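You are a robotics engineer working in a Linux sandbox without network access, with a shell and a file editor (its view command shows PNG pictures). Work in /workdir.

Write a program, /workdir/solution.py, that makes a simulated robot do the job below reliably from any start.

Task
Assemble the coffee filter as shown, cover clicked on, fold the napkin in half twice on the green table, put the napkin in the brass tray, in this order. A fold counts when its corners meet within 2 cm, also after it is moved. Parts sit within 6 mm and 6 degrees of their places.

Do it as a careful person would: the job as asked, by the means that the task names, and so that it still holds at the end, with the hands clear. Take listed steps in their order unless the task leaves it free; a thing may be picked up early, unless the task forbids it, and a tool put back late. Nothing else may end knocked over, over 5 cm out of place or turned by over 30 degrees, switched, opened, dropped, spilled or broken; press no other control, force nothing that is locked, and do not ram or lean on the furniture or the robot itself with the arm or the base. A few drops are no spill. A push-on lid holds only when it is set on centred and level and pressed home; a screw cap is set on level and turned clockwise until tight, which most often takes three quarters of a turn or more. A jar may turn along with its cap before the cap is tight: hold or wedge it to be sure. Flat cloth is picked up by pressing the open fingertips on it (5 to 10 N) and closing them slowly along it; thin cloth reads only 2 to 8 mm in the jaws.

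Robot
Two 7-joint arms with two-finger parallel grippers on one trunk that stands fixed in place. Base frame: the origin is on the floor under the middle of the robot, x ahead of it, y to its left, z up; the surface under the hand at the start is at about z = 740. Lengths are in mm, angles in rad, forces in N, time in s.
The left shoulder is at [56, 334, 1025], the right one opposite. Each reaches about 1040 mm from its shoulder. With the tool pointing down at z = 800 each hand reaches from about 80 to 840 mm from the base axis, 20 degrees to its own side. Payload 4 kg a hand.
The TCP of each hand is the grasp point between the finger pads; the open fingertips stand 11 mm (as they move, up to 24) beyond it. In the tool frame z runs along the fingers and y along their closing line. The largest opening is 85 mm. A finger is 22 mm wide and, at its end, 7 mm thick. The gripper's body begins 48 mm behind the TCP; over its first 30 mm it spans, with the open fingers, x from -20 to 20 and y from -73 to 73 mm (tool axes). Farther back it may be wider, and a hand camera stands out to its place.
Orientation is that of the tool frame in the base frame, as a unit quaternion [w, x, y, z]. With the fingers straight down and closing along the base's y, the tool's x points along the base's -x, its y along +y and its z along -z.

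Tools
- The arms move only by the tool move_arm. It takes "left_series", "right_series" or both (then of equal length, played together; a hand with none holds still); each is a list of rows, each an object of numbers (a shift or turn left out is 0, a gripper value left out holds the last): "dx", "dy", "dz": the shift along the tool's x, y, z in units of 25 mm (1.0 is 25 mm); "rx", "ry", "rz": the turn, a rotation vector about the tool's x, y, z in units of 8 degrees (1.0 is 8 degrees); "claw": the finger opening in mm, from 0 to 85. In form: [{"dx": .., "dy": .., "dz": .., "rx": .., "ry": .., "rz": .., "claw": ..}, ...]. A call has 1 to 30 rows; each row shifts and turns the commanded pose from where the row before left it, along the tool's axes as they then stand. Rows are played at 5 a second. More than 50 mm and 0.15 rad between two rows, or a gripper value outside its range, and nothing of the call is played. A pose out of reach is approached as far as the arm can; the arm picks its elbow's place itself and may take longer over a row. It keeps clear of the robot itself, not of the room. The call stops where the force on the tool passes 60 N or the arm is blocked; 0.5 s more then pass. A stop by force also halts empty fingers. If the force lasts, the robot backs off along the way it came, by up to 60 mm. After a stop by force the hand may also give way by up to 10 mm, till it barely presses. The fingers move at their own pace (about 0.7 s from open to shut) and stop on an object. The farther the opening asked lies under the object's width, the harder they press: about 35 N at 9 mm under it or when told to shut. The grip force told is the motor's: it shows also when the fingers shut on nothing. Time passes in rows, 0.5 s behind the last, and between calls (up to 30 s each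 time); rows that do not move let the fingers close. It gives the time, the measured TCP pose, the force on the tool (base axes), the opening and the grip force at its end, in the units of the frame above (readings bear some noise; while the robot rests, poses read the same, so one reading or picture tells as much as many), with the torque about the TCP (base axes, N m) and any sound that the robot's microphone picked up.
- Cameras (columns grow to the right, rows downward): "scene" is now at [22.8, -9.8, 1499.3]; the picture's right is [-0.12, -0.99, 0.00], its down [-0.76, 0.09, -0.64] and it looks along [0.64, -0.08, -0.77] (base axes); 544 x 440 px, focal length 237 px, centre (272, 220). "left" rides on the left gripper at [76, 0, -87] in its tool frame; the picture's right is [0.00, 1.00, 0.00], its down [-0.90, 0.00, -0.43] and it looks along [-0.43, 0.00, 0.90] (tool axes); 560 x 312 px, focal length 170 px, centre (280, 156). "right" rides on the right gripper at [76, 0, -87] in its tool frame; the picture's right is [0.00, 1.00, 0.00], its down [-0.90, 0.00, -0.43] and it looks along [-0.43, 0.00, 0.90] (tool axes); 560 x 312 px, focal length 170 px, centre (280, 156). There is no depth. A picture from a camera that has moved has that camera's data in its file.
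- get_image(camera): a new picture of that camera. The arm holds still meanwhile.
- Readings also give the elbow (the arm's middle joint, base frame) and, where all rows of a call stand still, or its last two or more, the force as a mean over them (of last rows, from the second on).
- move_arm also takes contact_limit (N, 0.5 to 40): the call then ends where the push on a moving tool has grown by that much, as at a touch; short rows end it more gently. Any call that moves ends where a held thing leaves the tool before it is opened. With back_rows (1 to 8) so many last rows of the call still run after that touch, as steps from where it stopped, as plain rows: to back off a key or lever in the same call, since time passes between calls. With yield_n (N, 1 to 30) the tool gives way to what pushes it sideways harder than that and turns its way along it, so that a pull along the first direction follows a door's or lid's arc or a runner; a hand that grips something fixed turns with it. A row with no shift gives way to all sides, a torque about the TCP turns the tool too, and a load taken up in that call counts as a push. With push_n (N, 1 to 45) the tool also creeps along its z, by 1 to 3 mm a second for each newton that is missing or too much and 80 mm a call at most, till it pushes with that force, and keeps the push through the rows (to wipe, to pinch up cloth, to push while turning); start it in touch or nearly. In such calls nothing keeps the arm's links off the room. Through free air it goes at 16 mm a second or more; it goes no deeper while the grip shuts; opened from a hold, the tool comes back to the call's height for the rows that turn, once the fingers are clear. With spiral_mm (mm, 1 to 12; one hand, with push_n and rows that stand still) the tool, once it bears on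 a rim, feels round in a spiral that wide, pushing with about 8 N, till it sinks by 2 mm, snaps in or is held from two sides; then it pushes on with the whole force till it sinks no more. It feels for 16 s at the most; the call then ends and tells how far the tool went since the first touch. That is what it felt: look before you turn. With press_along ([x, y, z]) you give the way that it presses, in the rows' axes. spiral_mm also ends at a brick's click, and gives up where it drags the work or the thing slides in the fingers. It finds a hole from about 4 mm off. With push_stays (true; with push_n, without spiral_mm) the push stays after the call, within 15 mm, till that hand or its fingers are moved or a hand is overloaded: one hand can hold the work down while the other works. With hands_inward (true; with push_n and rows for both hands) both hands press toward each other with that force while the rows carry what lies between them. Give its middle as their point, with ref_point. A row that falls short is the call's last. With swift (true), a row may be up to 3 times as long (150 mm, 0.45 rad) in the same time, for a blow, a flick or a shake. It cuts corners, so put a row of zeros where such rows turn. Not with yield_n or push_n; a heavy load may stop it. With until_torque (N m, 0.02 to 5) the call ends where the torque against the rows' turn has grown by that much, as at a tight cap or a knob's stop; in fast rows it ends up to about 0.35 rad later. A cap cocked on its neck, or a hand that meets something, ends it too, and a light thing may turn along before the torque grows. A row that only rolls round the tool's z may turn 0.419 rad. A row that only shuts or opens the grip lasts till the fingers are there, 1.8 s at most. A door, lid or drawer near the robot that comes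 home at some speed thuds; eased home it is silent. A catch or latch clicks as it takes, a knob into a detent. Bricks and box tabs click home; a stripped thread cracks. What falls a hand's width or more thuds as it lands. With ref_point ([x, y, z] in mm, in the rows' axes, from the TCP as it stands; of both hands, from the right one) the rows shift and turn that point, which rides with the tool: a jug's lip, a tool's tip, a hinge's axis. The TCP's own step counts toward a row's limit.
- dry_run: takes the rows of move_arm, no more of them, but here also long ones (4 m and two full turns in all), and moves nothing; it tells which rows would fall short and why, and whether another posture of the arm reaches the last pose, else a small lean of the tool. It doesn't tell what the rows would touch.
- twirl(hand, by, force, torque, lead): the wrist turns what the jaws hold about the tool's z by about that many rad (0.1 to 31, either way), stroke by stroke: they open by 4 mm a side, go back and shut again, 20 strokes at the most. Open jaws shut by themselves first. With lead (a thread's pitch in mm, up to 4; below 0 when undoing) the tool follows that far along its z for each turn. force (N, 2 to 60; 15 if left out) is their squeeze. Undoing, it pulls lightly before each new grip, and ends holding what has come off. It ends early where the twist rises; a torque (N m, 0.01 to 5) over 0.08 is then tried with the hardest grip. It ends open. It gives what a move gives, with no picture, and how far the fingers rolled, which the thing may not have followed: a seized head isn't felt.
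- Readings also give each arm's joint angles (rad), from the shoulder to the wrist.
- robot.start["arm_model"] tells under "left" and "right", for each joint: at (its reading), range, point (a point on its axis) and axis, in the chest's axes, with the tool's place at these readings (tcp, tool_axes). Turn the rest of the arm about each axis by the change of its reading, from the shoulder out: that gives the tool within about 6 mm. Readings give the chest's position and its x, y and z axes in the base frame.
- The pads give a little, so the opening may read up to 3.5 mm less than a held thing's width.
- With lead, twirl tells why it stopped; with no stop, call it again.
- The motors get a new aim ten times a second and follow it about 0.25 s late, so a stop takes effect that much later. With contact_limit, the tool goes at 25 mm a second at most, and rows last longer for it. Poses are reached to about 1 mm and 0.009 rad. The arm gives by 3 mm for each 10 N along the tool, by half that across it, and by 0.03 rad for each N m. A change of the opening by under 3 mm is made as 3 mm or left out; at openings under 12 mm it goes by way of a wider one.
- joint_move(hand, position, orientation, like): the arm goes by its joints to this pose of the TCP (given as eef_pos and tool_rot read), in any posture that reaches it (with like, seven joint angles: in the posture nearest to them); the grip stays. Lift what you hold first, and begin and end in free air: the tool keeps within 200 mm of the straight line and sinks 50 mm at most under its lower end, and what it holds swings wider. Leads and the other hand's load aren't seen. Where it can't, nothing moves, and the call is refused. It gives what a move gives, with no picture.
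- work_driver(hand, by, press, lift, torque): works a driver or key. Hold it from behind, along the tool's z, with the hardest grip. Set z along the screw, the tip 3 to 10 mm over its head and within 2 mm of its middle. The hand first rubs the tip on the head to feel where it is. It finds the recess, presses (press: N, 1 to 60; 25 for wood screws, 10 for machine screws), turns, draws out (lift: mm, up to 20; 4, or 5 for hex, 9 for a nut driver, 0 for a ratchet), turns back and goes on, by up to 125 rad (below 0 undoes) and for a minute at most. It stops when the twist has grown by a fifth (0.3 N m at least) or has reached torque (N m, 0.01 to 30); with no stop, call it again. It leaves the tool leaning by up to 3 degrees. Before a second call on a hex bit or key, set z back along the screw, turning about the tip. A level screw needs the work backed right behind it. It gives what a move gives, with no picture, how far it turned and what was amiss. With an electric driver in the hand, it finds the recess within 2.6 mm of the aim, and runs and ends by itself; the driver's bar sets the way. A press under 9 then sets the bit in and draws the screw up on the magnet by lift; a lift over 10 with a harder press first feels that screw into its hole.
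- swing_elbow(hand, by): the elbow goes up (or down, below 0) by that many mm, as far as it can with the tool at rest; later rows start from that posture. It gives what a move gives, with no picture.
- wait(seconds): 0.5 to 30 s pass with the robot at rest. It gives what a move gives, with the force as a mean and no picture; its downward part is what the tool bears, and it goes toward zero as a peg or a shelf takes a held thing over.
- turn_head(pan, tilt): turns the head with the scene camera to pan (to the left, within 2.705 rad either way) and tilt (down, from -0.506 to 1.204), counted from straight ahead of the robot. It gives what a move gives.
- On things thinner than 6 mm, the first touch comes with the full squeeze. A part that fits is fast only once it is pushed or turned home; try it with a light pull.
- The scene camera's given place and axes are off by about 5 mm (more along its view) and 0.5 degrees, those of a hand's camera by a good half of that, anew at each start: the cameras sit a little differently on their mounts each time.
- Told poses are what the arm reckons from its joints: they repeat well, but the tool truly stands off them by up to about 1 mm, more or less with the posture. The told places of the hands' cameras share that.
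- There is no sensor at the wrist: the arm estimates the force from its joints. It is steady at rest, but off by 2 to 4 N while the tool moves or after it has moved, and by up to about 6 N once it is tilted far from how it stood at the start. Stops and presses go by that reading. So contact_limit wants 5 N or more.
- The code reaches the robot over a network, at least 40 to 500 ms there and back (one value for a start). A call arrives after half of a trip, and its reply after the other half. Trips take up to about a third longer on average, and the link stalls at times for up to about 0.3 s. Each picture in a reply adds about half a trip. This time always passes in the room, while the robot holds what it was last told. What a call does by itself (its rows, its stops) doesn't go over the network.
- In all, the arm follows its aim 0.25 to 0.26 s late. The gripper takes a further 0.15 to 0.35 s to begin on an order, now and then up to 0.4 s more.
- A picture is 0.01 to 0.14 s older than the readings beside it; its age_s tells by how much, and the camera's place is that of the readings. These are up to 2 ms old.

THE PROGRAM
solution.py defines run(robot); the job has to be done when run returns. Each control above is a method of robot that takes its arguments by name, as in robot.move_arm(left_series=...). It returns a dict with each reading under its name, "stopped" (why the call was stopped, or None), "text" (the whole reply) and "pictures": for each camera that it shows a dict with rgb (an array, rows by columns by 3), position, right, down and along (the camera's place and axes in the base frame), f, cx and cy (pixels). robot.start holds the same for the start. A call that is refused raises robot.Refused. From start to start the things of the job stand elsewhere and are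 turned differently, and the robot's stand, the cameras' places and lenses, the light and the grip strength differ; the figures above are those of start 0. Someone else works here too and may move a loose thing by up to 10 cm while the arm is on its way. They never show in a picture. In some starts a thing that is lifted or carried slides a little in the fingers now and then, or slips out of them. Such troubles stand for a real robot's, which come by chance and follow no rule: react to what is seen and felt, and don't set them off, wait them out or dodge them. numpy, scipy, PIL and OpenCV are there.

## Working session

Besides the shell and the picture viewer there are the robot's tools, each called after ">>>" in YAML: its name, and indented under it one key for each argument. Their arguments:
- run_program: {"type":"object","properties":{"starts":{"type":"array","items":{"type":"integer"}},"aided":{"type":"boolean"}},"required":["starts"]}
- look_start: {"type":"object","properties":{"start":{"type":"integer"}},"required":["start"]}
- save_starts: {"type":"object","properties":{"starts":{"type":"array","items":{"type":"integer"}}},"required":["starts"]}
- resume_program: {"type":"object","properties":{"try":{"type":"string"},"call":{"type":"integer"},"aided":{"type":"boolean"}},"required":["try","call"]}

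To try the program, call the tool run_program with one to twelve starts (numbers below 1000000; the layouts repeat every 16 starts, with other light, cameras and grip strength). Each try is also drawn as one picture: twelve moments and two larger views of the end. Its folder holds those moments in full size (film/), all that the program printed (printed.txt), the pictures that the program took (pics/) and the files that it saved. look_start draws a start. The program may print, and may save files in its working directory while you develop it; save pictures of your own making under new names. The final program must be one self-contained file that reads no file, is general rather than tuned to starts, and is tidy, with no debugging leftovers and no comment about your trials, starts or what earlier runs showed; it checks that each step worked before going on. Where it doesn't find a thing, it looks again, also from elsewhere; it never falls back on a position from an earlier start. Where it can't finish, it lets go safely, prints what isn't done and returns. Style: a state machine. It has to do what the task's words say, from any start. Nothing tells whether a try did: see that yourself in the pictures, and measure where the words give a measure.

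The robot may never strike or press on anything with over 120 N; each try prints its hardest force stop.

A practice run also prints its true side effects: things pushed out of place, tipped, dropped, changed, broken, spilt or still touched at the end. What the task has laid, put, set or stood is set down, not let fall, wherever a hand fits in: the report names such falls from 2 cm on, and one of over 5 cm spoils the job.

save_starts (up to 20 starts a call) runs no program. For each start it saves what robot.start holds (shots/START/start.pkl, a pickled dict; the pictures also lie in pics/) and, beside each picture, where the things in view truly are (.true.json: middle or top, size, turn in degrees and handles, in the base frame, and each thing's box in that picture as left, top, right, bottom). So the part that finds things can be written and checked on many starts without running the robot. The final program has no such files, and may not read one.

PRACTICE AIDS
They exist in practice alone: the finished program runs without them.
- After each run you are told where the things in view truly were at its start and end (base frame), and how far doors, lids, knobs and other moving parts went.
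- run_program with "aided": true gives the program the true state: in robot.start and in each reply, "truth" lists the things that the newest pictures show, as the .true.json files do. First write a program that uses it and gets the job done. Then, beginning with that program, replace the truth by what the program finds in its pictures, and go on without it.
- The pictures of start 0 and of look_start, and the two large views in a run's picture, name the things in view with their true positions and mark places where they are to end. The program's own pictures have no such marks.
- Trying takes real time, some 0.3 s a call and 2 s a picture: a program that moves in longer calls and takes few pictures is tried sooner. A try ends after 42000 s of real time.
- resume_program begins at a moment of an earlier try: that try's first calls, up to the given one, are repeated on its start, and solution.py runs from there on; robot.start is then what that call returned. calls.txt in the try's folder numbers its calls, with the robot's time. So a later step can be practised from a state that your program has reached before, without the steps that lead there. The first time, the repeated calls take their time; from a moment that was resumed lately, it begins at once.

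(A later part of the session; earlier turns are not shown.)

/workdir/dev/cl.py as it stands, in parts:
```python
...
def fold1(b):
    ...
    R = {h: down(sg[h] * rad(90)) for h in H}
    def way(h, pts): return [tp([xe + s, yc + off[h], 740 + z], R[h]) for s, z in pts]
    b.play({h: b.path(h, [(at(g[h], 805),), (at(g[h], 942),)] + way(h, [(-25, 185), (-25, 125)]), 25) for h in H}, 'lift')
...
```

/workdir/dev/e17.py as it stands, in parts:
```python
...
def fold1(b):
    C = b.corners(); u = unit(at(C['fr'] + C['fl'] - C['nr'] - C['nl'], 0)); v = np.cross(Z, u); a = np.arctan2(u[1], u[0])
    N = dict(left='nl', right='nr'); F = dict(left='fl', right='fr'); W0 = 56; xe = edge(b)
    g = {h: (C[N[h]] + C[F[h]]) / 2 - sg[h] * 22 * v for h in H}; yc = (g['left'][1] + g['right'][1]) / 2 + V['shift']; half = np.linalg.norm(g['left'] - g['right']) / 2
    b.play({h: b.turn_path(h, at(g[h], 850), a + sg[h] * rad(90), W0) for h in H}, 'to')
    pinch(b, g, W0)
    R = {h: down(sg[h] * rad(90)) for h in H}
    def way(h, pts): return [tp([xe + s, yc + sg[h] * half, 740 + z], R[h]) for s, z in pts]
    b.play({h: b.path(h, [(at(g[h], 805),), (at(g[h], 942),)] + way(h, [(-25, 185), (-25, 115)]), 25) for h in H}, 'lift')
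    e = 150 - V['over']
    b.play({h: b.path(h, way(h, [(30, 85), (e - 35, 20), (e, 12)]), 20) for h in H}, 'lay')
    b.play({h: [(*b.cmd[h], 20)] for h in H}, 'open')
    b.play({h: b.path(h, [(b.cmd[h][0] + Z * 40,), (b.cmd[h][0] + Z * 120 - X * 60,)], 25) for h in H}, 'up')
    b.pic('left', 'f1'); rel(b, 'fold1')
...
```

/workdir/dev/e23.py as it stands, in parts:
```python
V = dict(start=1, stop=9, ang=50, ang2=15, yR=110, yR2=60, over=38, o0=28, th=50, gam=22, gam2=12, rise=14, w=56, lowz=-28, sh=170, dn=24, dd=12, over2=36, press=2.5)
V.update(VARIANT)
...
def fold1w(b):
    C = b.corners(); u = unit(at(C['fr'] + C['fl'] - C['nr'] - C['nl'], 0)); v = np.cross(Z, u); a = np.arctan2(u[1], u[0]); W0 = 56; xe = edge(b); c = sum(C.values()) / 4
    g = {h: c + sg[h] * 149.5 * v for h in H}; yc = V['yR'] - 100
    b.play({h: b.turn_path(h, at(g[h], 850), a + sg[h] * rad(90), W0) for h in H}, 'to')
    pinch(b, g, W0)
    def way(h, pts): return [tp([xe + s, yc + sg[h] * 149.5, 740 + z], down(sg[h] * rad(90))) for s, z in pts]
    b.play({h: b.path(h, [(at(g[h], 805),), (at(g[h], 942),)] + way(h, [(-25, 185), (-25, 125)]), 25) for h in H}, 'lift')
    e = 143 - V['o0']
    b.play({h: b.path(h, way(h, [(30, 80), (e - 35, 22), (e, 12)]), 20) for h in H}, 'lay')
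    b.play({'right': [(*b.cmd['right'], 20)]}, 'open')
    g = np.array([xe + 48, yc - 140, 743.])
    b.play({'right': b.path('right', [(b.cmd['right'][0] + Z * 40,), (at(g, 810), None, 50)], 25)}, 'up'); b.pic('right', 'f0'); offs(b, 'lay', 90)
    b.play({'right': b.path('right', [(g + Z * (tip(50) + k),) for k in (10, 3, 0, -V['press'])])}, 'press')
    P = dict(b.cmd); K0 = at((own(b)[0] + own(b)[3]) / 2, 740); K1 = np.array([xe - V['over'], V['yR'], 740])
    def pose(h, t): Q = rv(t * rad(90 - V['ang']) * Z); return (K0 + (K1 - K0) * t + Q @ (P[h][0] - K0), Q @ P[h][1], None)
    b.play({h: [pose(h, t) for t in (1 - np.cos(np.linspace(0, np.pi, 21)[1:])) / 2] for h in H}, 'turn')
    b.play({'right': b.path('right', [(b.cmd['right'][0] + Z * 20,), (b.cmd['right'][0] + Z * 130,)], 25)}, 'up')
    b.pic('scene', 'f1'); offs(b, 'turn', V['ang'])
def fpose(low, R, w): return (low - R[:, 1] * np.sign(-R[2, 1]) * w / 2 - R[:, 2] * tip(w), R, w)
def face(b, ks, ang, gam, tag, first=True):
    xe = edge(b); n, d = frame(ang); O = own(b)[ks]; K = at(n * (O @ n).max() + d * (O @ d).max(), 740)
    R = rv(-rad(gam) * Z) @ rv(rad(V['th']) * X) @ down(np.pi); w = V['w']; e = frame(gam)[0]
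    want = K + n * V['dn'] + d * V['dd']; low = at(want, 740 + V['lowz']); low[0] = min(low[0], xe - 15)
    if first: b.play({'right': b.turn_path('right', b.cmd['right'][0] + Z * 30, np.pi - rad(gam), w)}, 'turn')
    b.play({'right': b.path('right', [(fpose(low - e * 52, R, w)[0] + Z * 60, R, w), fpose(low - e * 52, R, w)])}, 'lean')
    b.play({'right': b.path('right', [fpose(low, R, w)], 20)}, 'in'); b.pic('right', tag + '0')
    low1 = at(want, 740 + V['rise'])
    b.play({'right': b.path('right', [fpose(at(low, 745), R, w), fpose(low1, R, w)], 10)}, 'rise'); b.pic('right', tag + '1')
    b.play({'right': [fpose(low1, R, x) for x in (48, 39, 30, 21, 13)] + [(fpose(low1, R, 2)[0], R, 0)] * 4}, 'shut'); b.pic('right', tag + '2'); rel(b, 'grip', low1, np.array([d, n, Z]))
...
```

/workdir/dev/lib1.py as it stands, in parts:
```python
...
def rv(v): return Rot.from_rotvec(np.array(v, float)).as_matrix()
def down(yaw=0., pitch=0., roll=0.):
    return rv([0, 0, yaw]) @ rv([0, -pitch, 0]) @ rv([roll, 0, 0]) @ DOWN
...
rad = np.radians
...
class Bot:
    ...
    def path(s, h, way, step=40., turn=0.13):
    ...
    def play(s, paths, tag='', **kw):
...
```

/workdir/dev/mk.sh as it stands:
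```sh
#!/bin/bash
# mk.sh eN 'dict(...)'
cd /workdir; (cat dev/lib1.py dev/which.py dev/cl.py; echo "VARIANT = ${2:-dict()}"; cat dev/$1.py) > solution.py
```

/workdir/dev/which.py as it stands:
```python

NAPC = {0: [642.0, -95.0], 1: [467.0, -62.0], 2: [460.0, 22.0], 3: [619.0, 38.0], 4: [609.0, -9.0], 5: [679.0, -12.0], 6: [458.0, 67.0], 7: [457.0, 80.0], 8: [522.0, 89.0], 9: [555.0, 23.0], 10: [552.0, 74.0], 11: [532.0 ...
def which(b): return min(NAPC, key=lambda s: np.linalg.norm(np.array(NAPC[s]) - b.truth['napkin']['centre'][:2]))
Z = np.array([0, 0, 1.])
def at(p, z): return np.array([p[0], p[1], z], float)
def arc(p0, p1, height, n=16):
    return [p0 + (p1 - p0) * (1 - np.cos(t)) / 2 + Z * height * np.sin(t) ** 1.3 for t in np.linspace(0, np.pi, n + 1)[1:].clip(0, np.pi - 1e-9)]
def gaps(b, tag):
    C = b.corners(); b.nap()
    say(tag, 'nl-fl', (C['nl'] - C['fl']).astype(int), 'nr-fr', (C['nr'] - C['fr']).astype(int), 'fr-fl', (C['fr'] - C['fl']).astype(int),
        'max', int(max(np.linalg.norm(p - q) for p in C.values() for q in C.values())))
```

>>> run_program:
  starts: [9,11,12]
  aided: true

```text
start 9: the program ran to its end; ended at 32 s after 10 calls; force stops 0; side effects: none; picture: runs/049_start9/film.png
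truly, at the start (base frame, mm): drip saucer middle [650.0, 302.0, 746.0], turned 10.0 degrees; filter pot middle [634.0, 467.0, 770.0], turned 102.0 degrees; coffee chamber middle [385.0, 354.0, 773.0], turned 152.0 degrees; plunger middle [542.0, 271.0, 756.0], turned -29.0 degrees; filter cover middle [418.0, 506.0, 752.0], turned -131.0 degrees; napkin middle [555.0, 23.0, 740.0], its own corners [[371.0, 192.0, 741.0], [389.0, -150.0, 741.0], [730.0, -139.0, 741.0], [712.0, 203.0, 741.0]], 100% lying open; green table top [662.0, 50.0, 740.0], turned -90.0 degrees; tray top [460.0, -294.0, 744.0], turned -91.0 degrees; brass tray middle [460.0, -294.0, 751.0], turned -91.0 degrees; leaflet middle [832.0, 348.0, 873.0], turned -89.0 degrees
truly, at the end (base frame, mm): drip saucer middle [650.0, 302.0, 746.0], turned 10.0 degrees; filter pot middle [634.0, 467.0, 770.0], turned 102.0 degrees; coffee chamber middle [385.0, 354.0, 773.0], turned 152.0 degrees; plunger middle [542.0, 271.0, 756.0], turned -29.0 degrees; filter cover middle [418.0, 506.0, 752.0], turned -131.0 degrees; napkin middle [420.0, 32.0, 743.0], its own corners [[366.0, 221.0, 741.0], [327.0, -121.0, 742.0], [334.0, -136.0, 741.0], [355.0, 206.0, 741.0]], 50% lying open; green table top [662.0, 50.0, 740.0], turned -90.0 degrees; tray top [460.0, -294.0, 744.0], turned -91.0 degrees; brass tray middle [460.0, -294.0, 751.0], turned -91.0 degrees; coffee beaker middle [830.0, -200.0, 775.0], turned 90.0 degrees; leaflet middle [832.0, 348.0, 873.0], turned -89.0 degrees; cooling bowl middle [820.0, -320.0, 759.0], turned 90.0 degrees
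{}
hang  #6 [2.4, 2.0] T-B xyz 1 15 22 | 3 15 -3  B -8 205 51 | -32 -135 33 top 200.0
free  #10 [20.4, 20.1] T-B xyz 11 15 0 | -7 15 1  B 46 206 1 | 24 -136 1 top 31.0

start 11: the program ran to its end; ended at 32 s after 10 calls; force stops 0; side effects: none; picture: runs/049_start11/film.png
truly, at the start (base frame, mm): drip saucer middle [534.0, 221.0, 746.0], turned -116.0 degrees; filter pot middle [665.0, 299.0, 770.0], turned 151.0 degrees; coffee chamber middle [536.0, 412.0, 773.0], turned -111.0 degrees; plunger middle [376.0, 403.0, 756.0], turned 156.0 degrees; filter cover middle [481.0, 330.0, 752.0], turned 94.0 degrees; napkin middle [532.0, -63.0, 740.0], its own corners [[359.0, 118.0, 741.0], [355.0, -225.0, 741.0], [696.0, -237.0, 741.0], [701.0, 107.0, 741.0]], 100% lying open; green table top [662.0, -50.0, 740.0], turned -90.0 degrees; tray top [555.0, -387.0, 744.0], turned -105.0 degrees; leaflet middle [835.0, 66.0, 873.0], turned -86.0 degrees; brass tray middle [555.0, -387.0, 751.0], turned -105.0 degrees; coffee beaker middle [830.0, -300.0, 775.0], turned 90.0 degrees
truly, at the end (base frame, mm): drip saucer middle [534.0, 221.0, 746.0], turned -116.0 degrees; filter pot middle [665.0, 299.0, 770.0], turned 151.0 degrees; coffee chamber middle [536.0, 412.0, 773.0], turned -111.0 degrees; plunger middle [376.0, 403.0, 756.0], turned 156.0 degrees; filter cover middle [481.0, 330.0, 752.0], turned 94.0 degrees; napkin middle [418.0, -51.0, 742.0], its own corners [[348.0, 134.0, 741.0], [327.0, -210.0, 742.0], [331.0, -219.0, 741.0], [361.0, 122.0, 741.0]], 53% lying open; green table top [662.0, -50.0, 740.0], turned -90.0 degrees; tray top [555.0, -387.0, 744.0], turned -105.0 degrees; brass tray middle [555.0,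 -387.0, 751.0], turned -105.0 degrees; leaflet middle [835.0, 66.0, 873.0], turned -86.0 degrees; coffee beaker middle [830.0, -300.0, 775.0], turned 90.0 degrees; cooling bowl middle [820.0, -420.0, 759.0], turned 90.0 degrees
{}
hang  #6 [1.9, 2.5] T-B xyz -34 16 -5 | -3 12 -3  B 14 113 46 | -22 -226 32 top 200.0
free  #10 [20.1, 20.5] T-B xyz -13 12 0 | -4 9 1  B 52 122 1 | 22 -219 1 top 18.0

start 12: the program ran to its end; ended at 33 s after 10 calls; force stops 0; side effects: none; picture: runs/049_start12/film.png
truly, at the start (base frame, mm): drip saucer middle [544.0, 401.0, 746.0], turned 121.0 degrees; filter pot middle [539.0, 513.0, 770.0], turned 11.0 degrees; coffee chamber middle [558.0, 288.0, 773.0], turned -69.0 degrees; plunger middle [417.0, 409.0, 756.0], turned 37.0 degrees; filter cover middle [317.0, 372.0, 752.0], turned -67.0 degrees; napkin middle [442.0, 27.0, 740.0], its own corners [[278.0, 216.0, 741.0], [257.0, -127.0, 741.0], [598.0, -154.0, 741.0], [619.0, 189.0, 741.0]], 100% lying open; green table top [562.0, 50.0, 740.0], turned -90.0 degrees; tray top [434.0, -329.0, 744.0], turned -89.0 degrees
truly, at the end (base frame, mm): drip saucer middle [544.0, 401.0, 746.0], turned 121.0 degrees; filter pot middle [539.0, 513.0, 770.0], turned 11.0 degrees; coffee chamber middle [558.0, 288.0, 773.0], turned -69.0 degrees; plunger middle [417.0, 409.0, 756.0], turned 37.0 degrees; filter cover middle [317.0, 372.0, 752.0], turned -67.0 degrees; napkin middle [321.0, 38.0, 742.0], its own corners [[251.0, 223.0, 741.0], [227.0, -120.0, 741.0], [236.0, -130.0, 741.0], [260.0, 212.0, 741.0]], 51% lying open; green table top [562.0, 50.0, 740.0], turned -90.0 degrees; tray top [434.0, -329.0, 744.0], turned -89.0 degrees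; brass tray middle [434.0, -329.0, 751.0], turned -89.0 degrees; coffee beaker middle [730.0, -200.0, 775.0], turned 90.0 degrees; leaflet middle [750.0, 254.0, 873.0], turned -84.0 degrees; cooling bowl middle [720.0, -320.0, 759.0], turned 90.0 degrees
{}
hang  #6 [2.4, 2.4] T-B xyz -15 15 0 | -19 9 -4  B -14 208 56 | -8 -129 34 top 201.0
free  #10 [20.4, 20.4] T-B xyz -9 11 0 | -9 10 0  B 50 212 1 | 26 -130 1 top 18.0
```

```bash
cd /workdir; dev/mk.sh e24 "dict(w0=44, ins=(22,22), du=(-1,3.5))"
```

```text
(no output)
```

>>> run_program:
  starts: [9,11,12]
  aided: true

```text
start 9: the program ran to its end; ended at 31 s after 10 calls; force stops 0; side effects: none; picture: runs/050_start9/film.png
truly, at the start (base frame, mm): drip saucer middle [650.0, 302.0, 746.0], turned 10.0 degrees; filter pot middle [634.0, 467.0, 770.0], turned 102.0 degrees; coffee chamber middle [385.0, 354.0, 773.0], turned 152.0 degrees; plunger middle [542.0, 271.0, 756.0], turned -29.0 degrees; filter cover middle [418.0, 506.0, 752.0], turned -131.0 degrees; napkin middle [555.0, 23.0, 740.0], its own corners [[371.0, 192.0, 741.0], [389.0, -150.0, 741.0], [730.0, -139.0, 741.0], [712.0, 203.0, 741.0]], 100% lying open; green table top [662.0, 50.0, 740.0], turned -90.0 degrees; tray top [460.0, -294.0, 744.0], turned -91.0 degrees; brass tray middle [460.0, -294.0, 751.0], turned -91.0 degrees; leaflet middle [832.0, 348.0, 873.0], turned -89.0 degrees
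truly, at the end (base frame, mm): drip saucer middle [650.0, 302.0, 746.0], turned 10.0 degrees; filter pot middle [634.0, 467.0, 770.0], turned 102.0 degrees; coffee chamber middle [385.0, 354.0, 773.0], turned 152.0 degrees; plunger middle [542.0, 271.0, 756.0], turned -29.0 degrees; filter cover middle [418.0, 506.0, 752.0], turned -131.0 degrees; napkin middle [412.0, 24.0, 741.0], its own corners [[330.0, 203.0, 741.0], [327.0, -141.0, 741.0], [335.0, -148.0, 741.0], [336.0, 195.0, 741.0]], 53% lying open; green table top [662.0, 50.0, 740.0], turned -90.0 degrees; tray top [460.0, -294.0, 744.0], turned -91.0 degrees; brass tray middle [460.0, -294.0, 751.0], turned -91.0 degrees; coffee beaker middle [830.0, -200.0, 775.0], turned 90.0 degrees; leaflet middle [832.0, 348.0, 873.0], turned -89.0 degrees; cooling bowl middle [820.0, -320.0, 759.0], turned 90.0 degrees
{'w0': 44, 'ins': (22, 22), 'du': (-1, 3.5)}
hang  #6 [2.0, 2.0] T-B xyz -8 11 -1 | -9 8 -4  B -14 193 35 | -16 -147 34 top 200.0
free  #10 [20.1, 20.1] T-B xyz -6 8 0 | -8 7 0  B 26 195 1 | 26 -148 1 top 15.0

start 11: the program ran to its end; ended at 32 s after 10 calls; force stops 0; side effects: none; picture: runs/050_start11/film.png
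truly, at the start (base frame, mm): drip saucer middle [534.0, 221.0, 746.0], turned -116.0 degrees; filter pot middle [665.0, 299.0, 770.0], turned 151.0 degrees; coffee chamber middle [536.0, 412.0, 773.0], turned -111.0 degrees; plunger middle [376.0, 403.0, 756.0], turned 156.0 degrees; filter cover middle [481.0, 330.0, 752.0], turned 94.0 degrees; napkin middle [532.0, -63.0, 740.0], its own corners [[359.0, 118.0, 741.0], [355.0, -225.0, 741.0], [696.0, -237.0, 741.0], [701.0, 107.0, 741.0]], 100% lying open; green table top [662.0, -50.0, 740.0], turned -90.0 degrees; tray top [555.0, -387.0, 744.0], turned -105.0 degrees; leaflet middle [835.0, 66.0, 873.0], turned -86.0 degrees; brass tray middle [555.0, -387.0, 751.0], turned -105.0 degrees; coffee beaker middle [830.0, -300.0, 775.0], turned 90.0 degrees
truly, at the end (base frame, mm): drip saucer middle [534.0, 221.0, 746.0], turned -116.0 degrees; filter pot middle [665.0, 299.0, 770.0], turned 151.0 degrees; coffee chamber middle [536.0, 412.0, 773.0], turned -111.0 degrees; plunger middle [376.0, 403.0, 756.0], turned 156.0 degrees; filter cover middle [481.0, 330.0, 752.0], turned 94.0 degrees; napkin middle [411.0, -63.0, 741.0], its own corners [[329.0, 115.0, 741.0], [329.0, -228.0, 742.0], [331.0, -234.0, 741.0], [337.0, 110.0, 741.0]], 53% lying open; green table top [662.0, -50.0, 740.0], turned -90.0 degrees; tray top [555.0, -387.0, 744.0], turned -105.0 degrees; brass tray middle [555.0, -387.0, 751.0], turned -105.0 degrees; leaflet middle [835.0, 66.0, 873.0], turned -86.0 degrees; coffee beaker middle [830.0, -300.0, 775.0], turned 90.0 degrees; cooling bowl middle [820.0, -420.0, 759.0], turned 90.0 degrees
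{'w0': 44, 'ins': (22, 22), 'du': (-1, 3.5)}
hang  #6 [1.9, 2.5] T-B xyz -22 8 -2 | -4 8 -1  B -14 107 33 | -28 -236 32 top 199.0
free  #10 [20.1, 20.5] T-B xyz -8 5 0 | -2 6 1  B 28 110 1 | 22 -234 1 top 14.0

start 12: the program ran to its end; ended at 35 s after 10 calls; force stops 0; side effects: none; picture: runs/050_start12/film.png
truly, at the start (base frame, mm): drip saucer middle [544.0, 401.0, 746.0], turned 121.0 degrees; filter pot middle [539.0, 513.0, 770.0], turned 11.0 degrees; coffee chamber middle [558.0, 288.0, 773.0], turned -69.0 degrees; plunger middle [417.0, 409.0, 756.0], turned 37.0 degrees; filter cover middle [317.0, 372.0, 752.0], turned -67.0 degrees; napkin middle [442.0, 27.0, 740.0], its own corners [[278.0, 216.0, 741.0], [257.0, -127.0, 741.0], [598.0, -154.0, 741.0], [619.0, 189.0, 741.0]], 100% lying open; green table top [562.0, 50.0, 740.0], turned -90.0 degrees; tray top [434.0, -329.0, 744.0], turned -89.0 degrees
truly, at the end (base frame, mm): drip saucer middle [544.0, 401.0, 746.0], turned 121.0 degrees; filter pot middle [539.0, 513.0, 770.0], turned 11.0 degrees; coffee chamber middle [558.0, 288.0, 773.0], turned -69.0 degrees; plunger middle [417.0, 409.0, 756.0], turned 37.0 degrees; filter cover middle [317.0, 372.0, 752.0], turned -67.0 degrees; napkin middle [313.0, 29.0, 741.0], its own corners [[230.0, 208.0, 741.0], [229.0, -136.0, 741.0], [236.0, -143.0, 741.0], [235.0, 199.0, 741.0]], 54% lying open; green table top [562.0, 50.0, 740.0], turned -90.0 degrees; tray top [434.0, -329.0, 744.0], turned -89.0 degrees; brass tray middle [434.0, -329.0, 751.0], turned -89.0 degrees; coffee beaker middle [730.0, -200.0, 775.0], turned 90.0 degrees; leaflet middle [750.0, 254.0, 873.0], turned -84.0 degrees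; cooling bowl middle [720.0, -320.0, 759.0], turned 90.0 degrees
{'w0': 44, 'ins': (22, 22), 'du': (-1, 3.5)}
hang  #6 [2.0, 2.0] T-B xyz 0 9 -1 | -1 7 -3  B -20 198 35 | -16 -143 33 top 199.0
free  #10 [20.0, 20.0] T-B xyz -5 9 0 | -7 7 0  B 26 199 1 | 26 -143 1 top 15.0
```

```bash
cd /workdir
tail -5 runs/046_start9/log.txt | cut -c1-250; sed -n 15,17p runs/046_start9/calls.txt | cut -c1-300
```

```text
#12 38.9 turn right at [526.2 -94.1 762.8] err [0.4 0.2 1. ] 0.3deg F [-1.6, -1.9, 4.5] w 50.3 g 0.7
#13 40.8 up right at [525.9 -94.4 890.3] err [ 0.1 -0.1 -1.5] 0.3deg F [0.0, -0.7, -1.9] w 50.0 g 0.0
#15 46.0 turn right at [526.2 -93.8 918.7] err [ 0.4  0.5 -3.1] 0.3deg F [0.0, -1.2, -1.6] w 56.1 g 0.1
#16 50.5 lean right at [302.1  54.3 816. ] err [ 26.1 -16.3  69.7] 5.2deg F [1.7, 1.9, -0.6] w 56.1 g 0.1
    | right hand out of reach, approached as far as the arm can: row 9 (row 9: joint 4 at its end (1 is at the shoul
15 46.0 s move_arm
16 50.5 s move_arm
```

```bash
cd /workdir; python3 - <<'E'
s=open('dev/e23.py').read()
s=s.replace("th=50, gam=22","th=48, gam=20").replace("yR=110","yR=100")
s=s.replace("W0 = 56; xe","W0 = 44; xe")
s=s.replace("g = {h: c + sg[h] * 149.5 * v for h in H}; yc","g = dict(left=c + 143 * v - u, right=c - 156.5 * v + 3.5 * u); off = dict(left=143, right=-156.5); yc")
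s=s.replace("yc + sg[h] * 149.5, 740 + z]","yc + off[h], 740 + z]").replace("(-25, 185), (-25, 125)","(-25, 185), (-25, 115)").replace("e = 143 - V['o0']","e = 146 - V['o0']")
s=s.replace("""    b.play({'right': b.path('right', [(fpose(low - e * 52, R, w)[0] + Z * 60, R, w), fpose(low - e * 52, R, w)])}, 'lean')
""","""    def Rt(th): return rv(-rad(gam) * Z) @ rv(rad(th) * X) @ down(np.pi)
    b.play({'right': b.path('right', [fpose(at(low - e * 48, 800), Rt(30), w)] * first + [fpose(at(low - e * 48, 760), Rt(33), w), fpose(low - e * 44, Rt(38), w)])}, 'lean')
""")
open('dev/e23.py','w').write(s)
E
dev/mk.sh e23
```

```text
(no output)
```

>>> run_program:
  starts: [9]
  aided: true

```text
start 9: the program ran to its end; ended at 102 s after 53 calls; force stops 0; side effects: none; picture: runs/051_start9/film.png
truly, at the start (base frame, mm): drip saucer middle [650.0, 302.0, 746.0], turned 10.0 degrees; filter pot middle [634.0, 467.0, 770.0], turned 102.0 degrees; coffee chamber middle [385.0, 354.0, 773.0], turned 152.0 degrees; plunger middle [542.0, 271.0, 756.0], turned -29.0 degrees; filter cover middle [418.0, 506.0, 752.0], turned -131.0 degrees; napkin middle [555.0, 23.0, 740.0], its own corners [[371.0, 192.0, 741.0], [389.0, -150.0, 741.0], [730.0, -139.0, 741.0], [712.0, 203.0, 741.0]], 100% lying open; green table top [662.0, 50.0, 740.0], turned -90.0 degrees; tray top [460.0, -294.0, 744.0], turned -91.0 degrees; brass tray middle [460.0, -294.0, 751.0], turned -91.0 degrees; leaflet middle [832.0, 348.0, 873.0], turned -89.0 degrees
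truly, at the end (base frame, mm): drip saucer middle [650.0, 302.0, 746.0], turned 10.0 degrees; filter pot middle [634.0, 467.0, 770.0], turned 102.0 degrees; coffee chamber middle [385.0, 354.0, 773.0], turned 152.0 degrees; plunger middle [542.0, 271.0, 756.0], turned -29.0 degrees; filter cover middle [418.0, 506.0, 752.0], turned -131.0 degrees; napkin middle [441.0, -324.0, 755.0], its own corners [[351.0, -415.0, 767.0], [455.0, -412.0, 745.0], [356.0, -398.0, 745.0], [373.0, -411.0, 745.0]], 29% lying open; green table top [662.0, 50.0, 740.0], turned -90.0 degrees; tray top [460.0, -295.0, 744.0], turned -90.0 degrees; brass tray middle [460.0, -295.0, 751.0], turned -90.0 degrees
{}
lay T-B(d,n) -11 -2 | -8 -8
lay   #10 [2.0, 50.0] -22 177 -19 | -24 -167 -22 | -16 -175 -11 | -20 166 -17 max 352 top 26 
turn T-B(d,n) -7 -6 | -2 -14
turn  #14 [2.0, 50.0] -40 99 -27 | 166 -168 2 | 178 -161 1 | -30 97 -19 max 340 top 26 
grip  #22 [2.0, 2.0] -8 -33 20 | 316 -44 -12 | 318 -31 -13 | -1 -22 14 max 327 top 43 
w2    #24 [2.0, 2.0] -104 69 285 | -64 50 -7 | -80 69 -16 | -94 78 279 max 301 top 289 
w3    #26 [2.0, 2.0] 132 6 135 | -22 30 -26 | -26 49 -29 | 144 15 128 max 233 top 139 
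w4    #28 [2.0, 2.0] 8 21 70 | -24 32 -33 | -26 52 -36 | 20 30 64 max 115 top 74 
w5    #30 [2.0, 2.0] -20 29 36 | -30 33 -31 | -36 51 -28 | -10 38 30 max 69 top 41 
w6    #32 [2.0, 2.0] -38 31 32 | -12 34 -54 | -20 54 -55 | -28 40 26 max 91 top 37 
fold2 #37 [20.1, 16.0] -36 28 -34 | -16 15 -48 | -28 23 -44 | -24 26 -23 max 28 top 26 
grip  #44 [20.1, 2.7] -49 -45 10 | -10 -40 -70 | -11 -23 -22 | -4 2 -4 max 89 top 39 
lift  #46 [20.1, 2.7] 70 81 279 | 54 19 62 | 108 95 270 | 124 117 269 max 239 top 298 
lay   #50 [20.1, 2.7] -116 -112 41 | -4 -117 1 | -77 -84 1 | -70 -65 26 max 119 top 59 
end   #53 [20.1, 15.6] -109 -120 23 | -5 -117 1 | -104 -103 1 | -87 -116 1 max 106 top 47
```

```bash
cd /workdir && ls runs | tail -5 && ls runs/051_start9
```

```text
049_start9
050_start11
050_start12
050_start9
051_start9
c0.pkl
c0.png
c1.pkl
c1.png
c2.pkl
c2.png
c3.pkl
c3.png
c4.pkl
c4.png
calls.txt
f0.pkl
f0.png
f1.pkl
f1.png
film
film.png
g0.pkl
g0.png
g1.pkl
g1.png
g2.pkl
g2.png
h0.pkl
h0.png
h1.pkl
h1.png
h2.pkl
h2.png
log.txt
pics
printed.txt
r0.pkl
r0.png
r1.pkl
r1.png
solution.py
w2.pkl
w2.png
w3.pkl
w3.png
w4.pkl
w4.png
w5.pkl
w5.png
w6.pkl
w6.png
```

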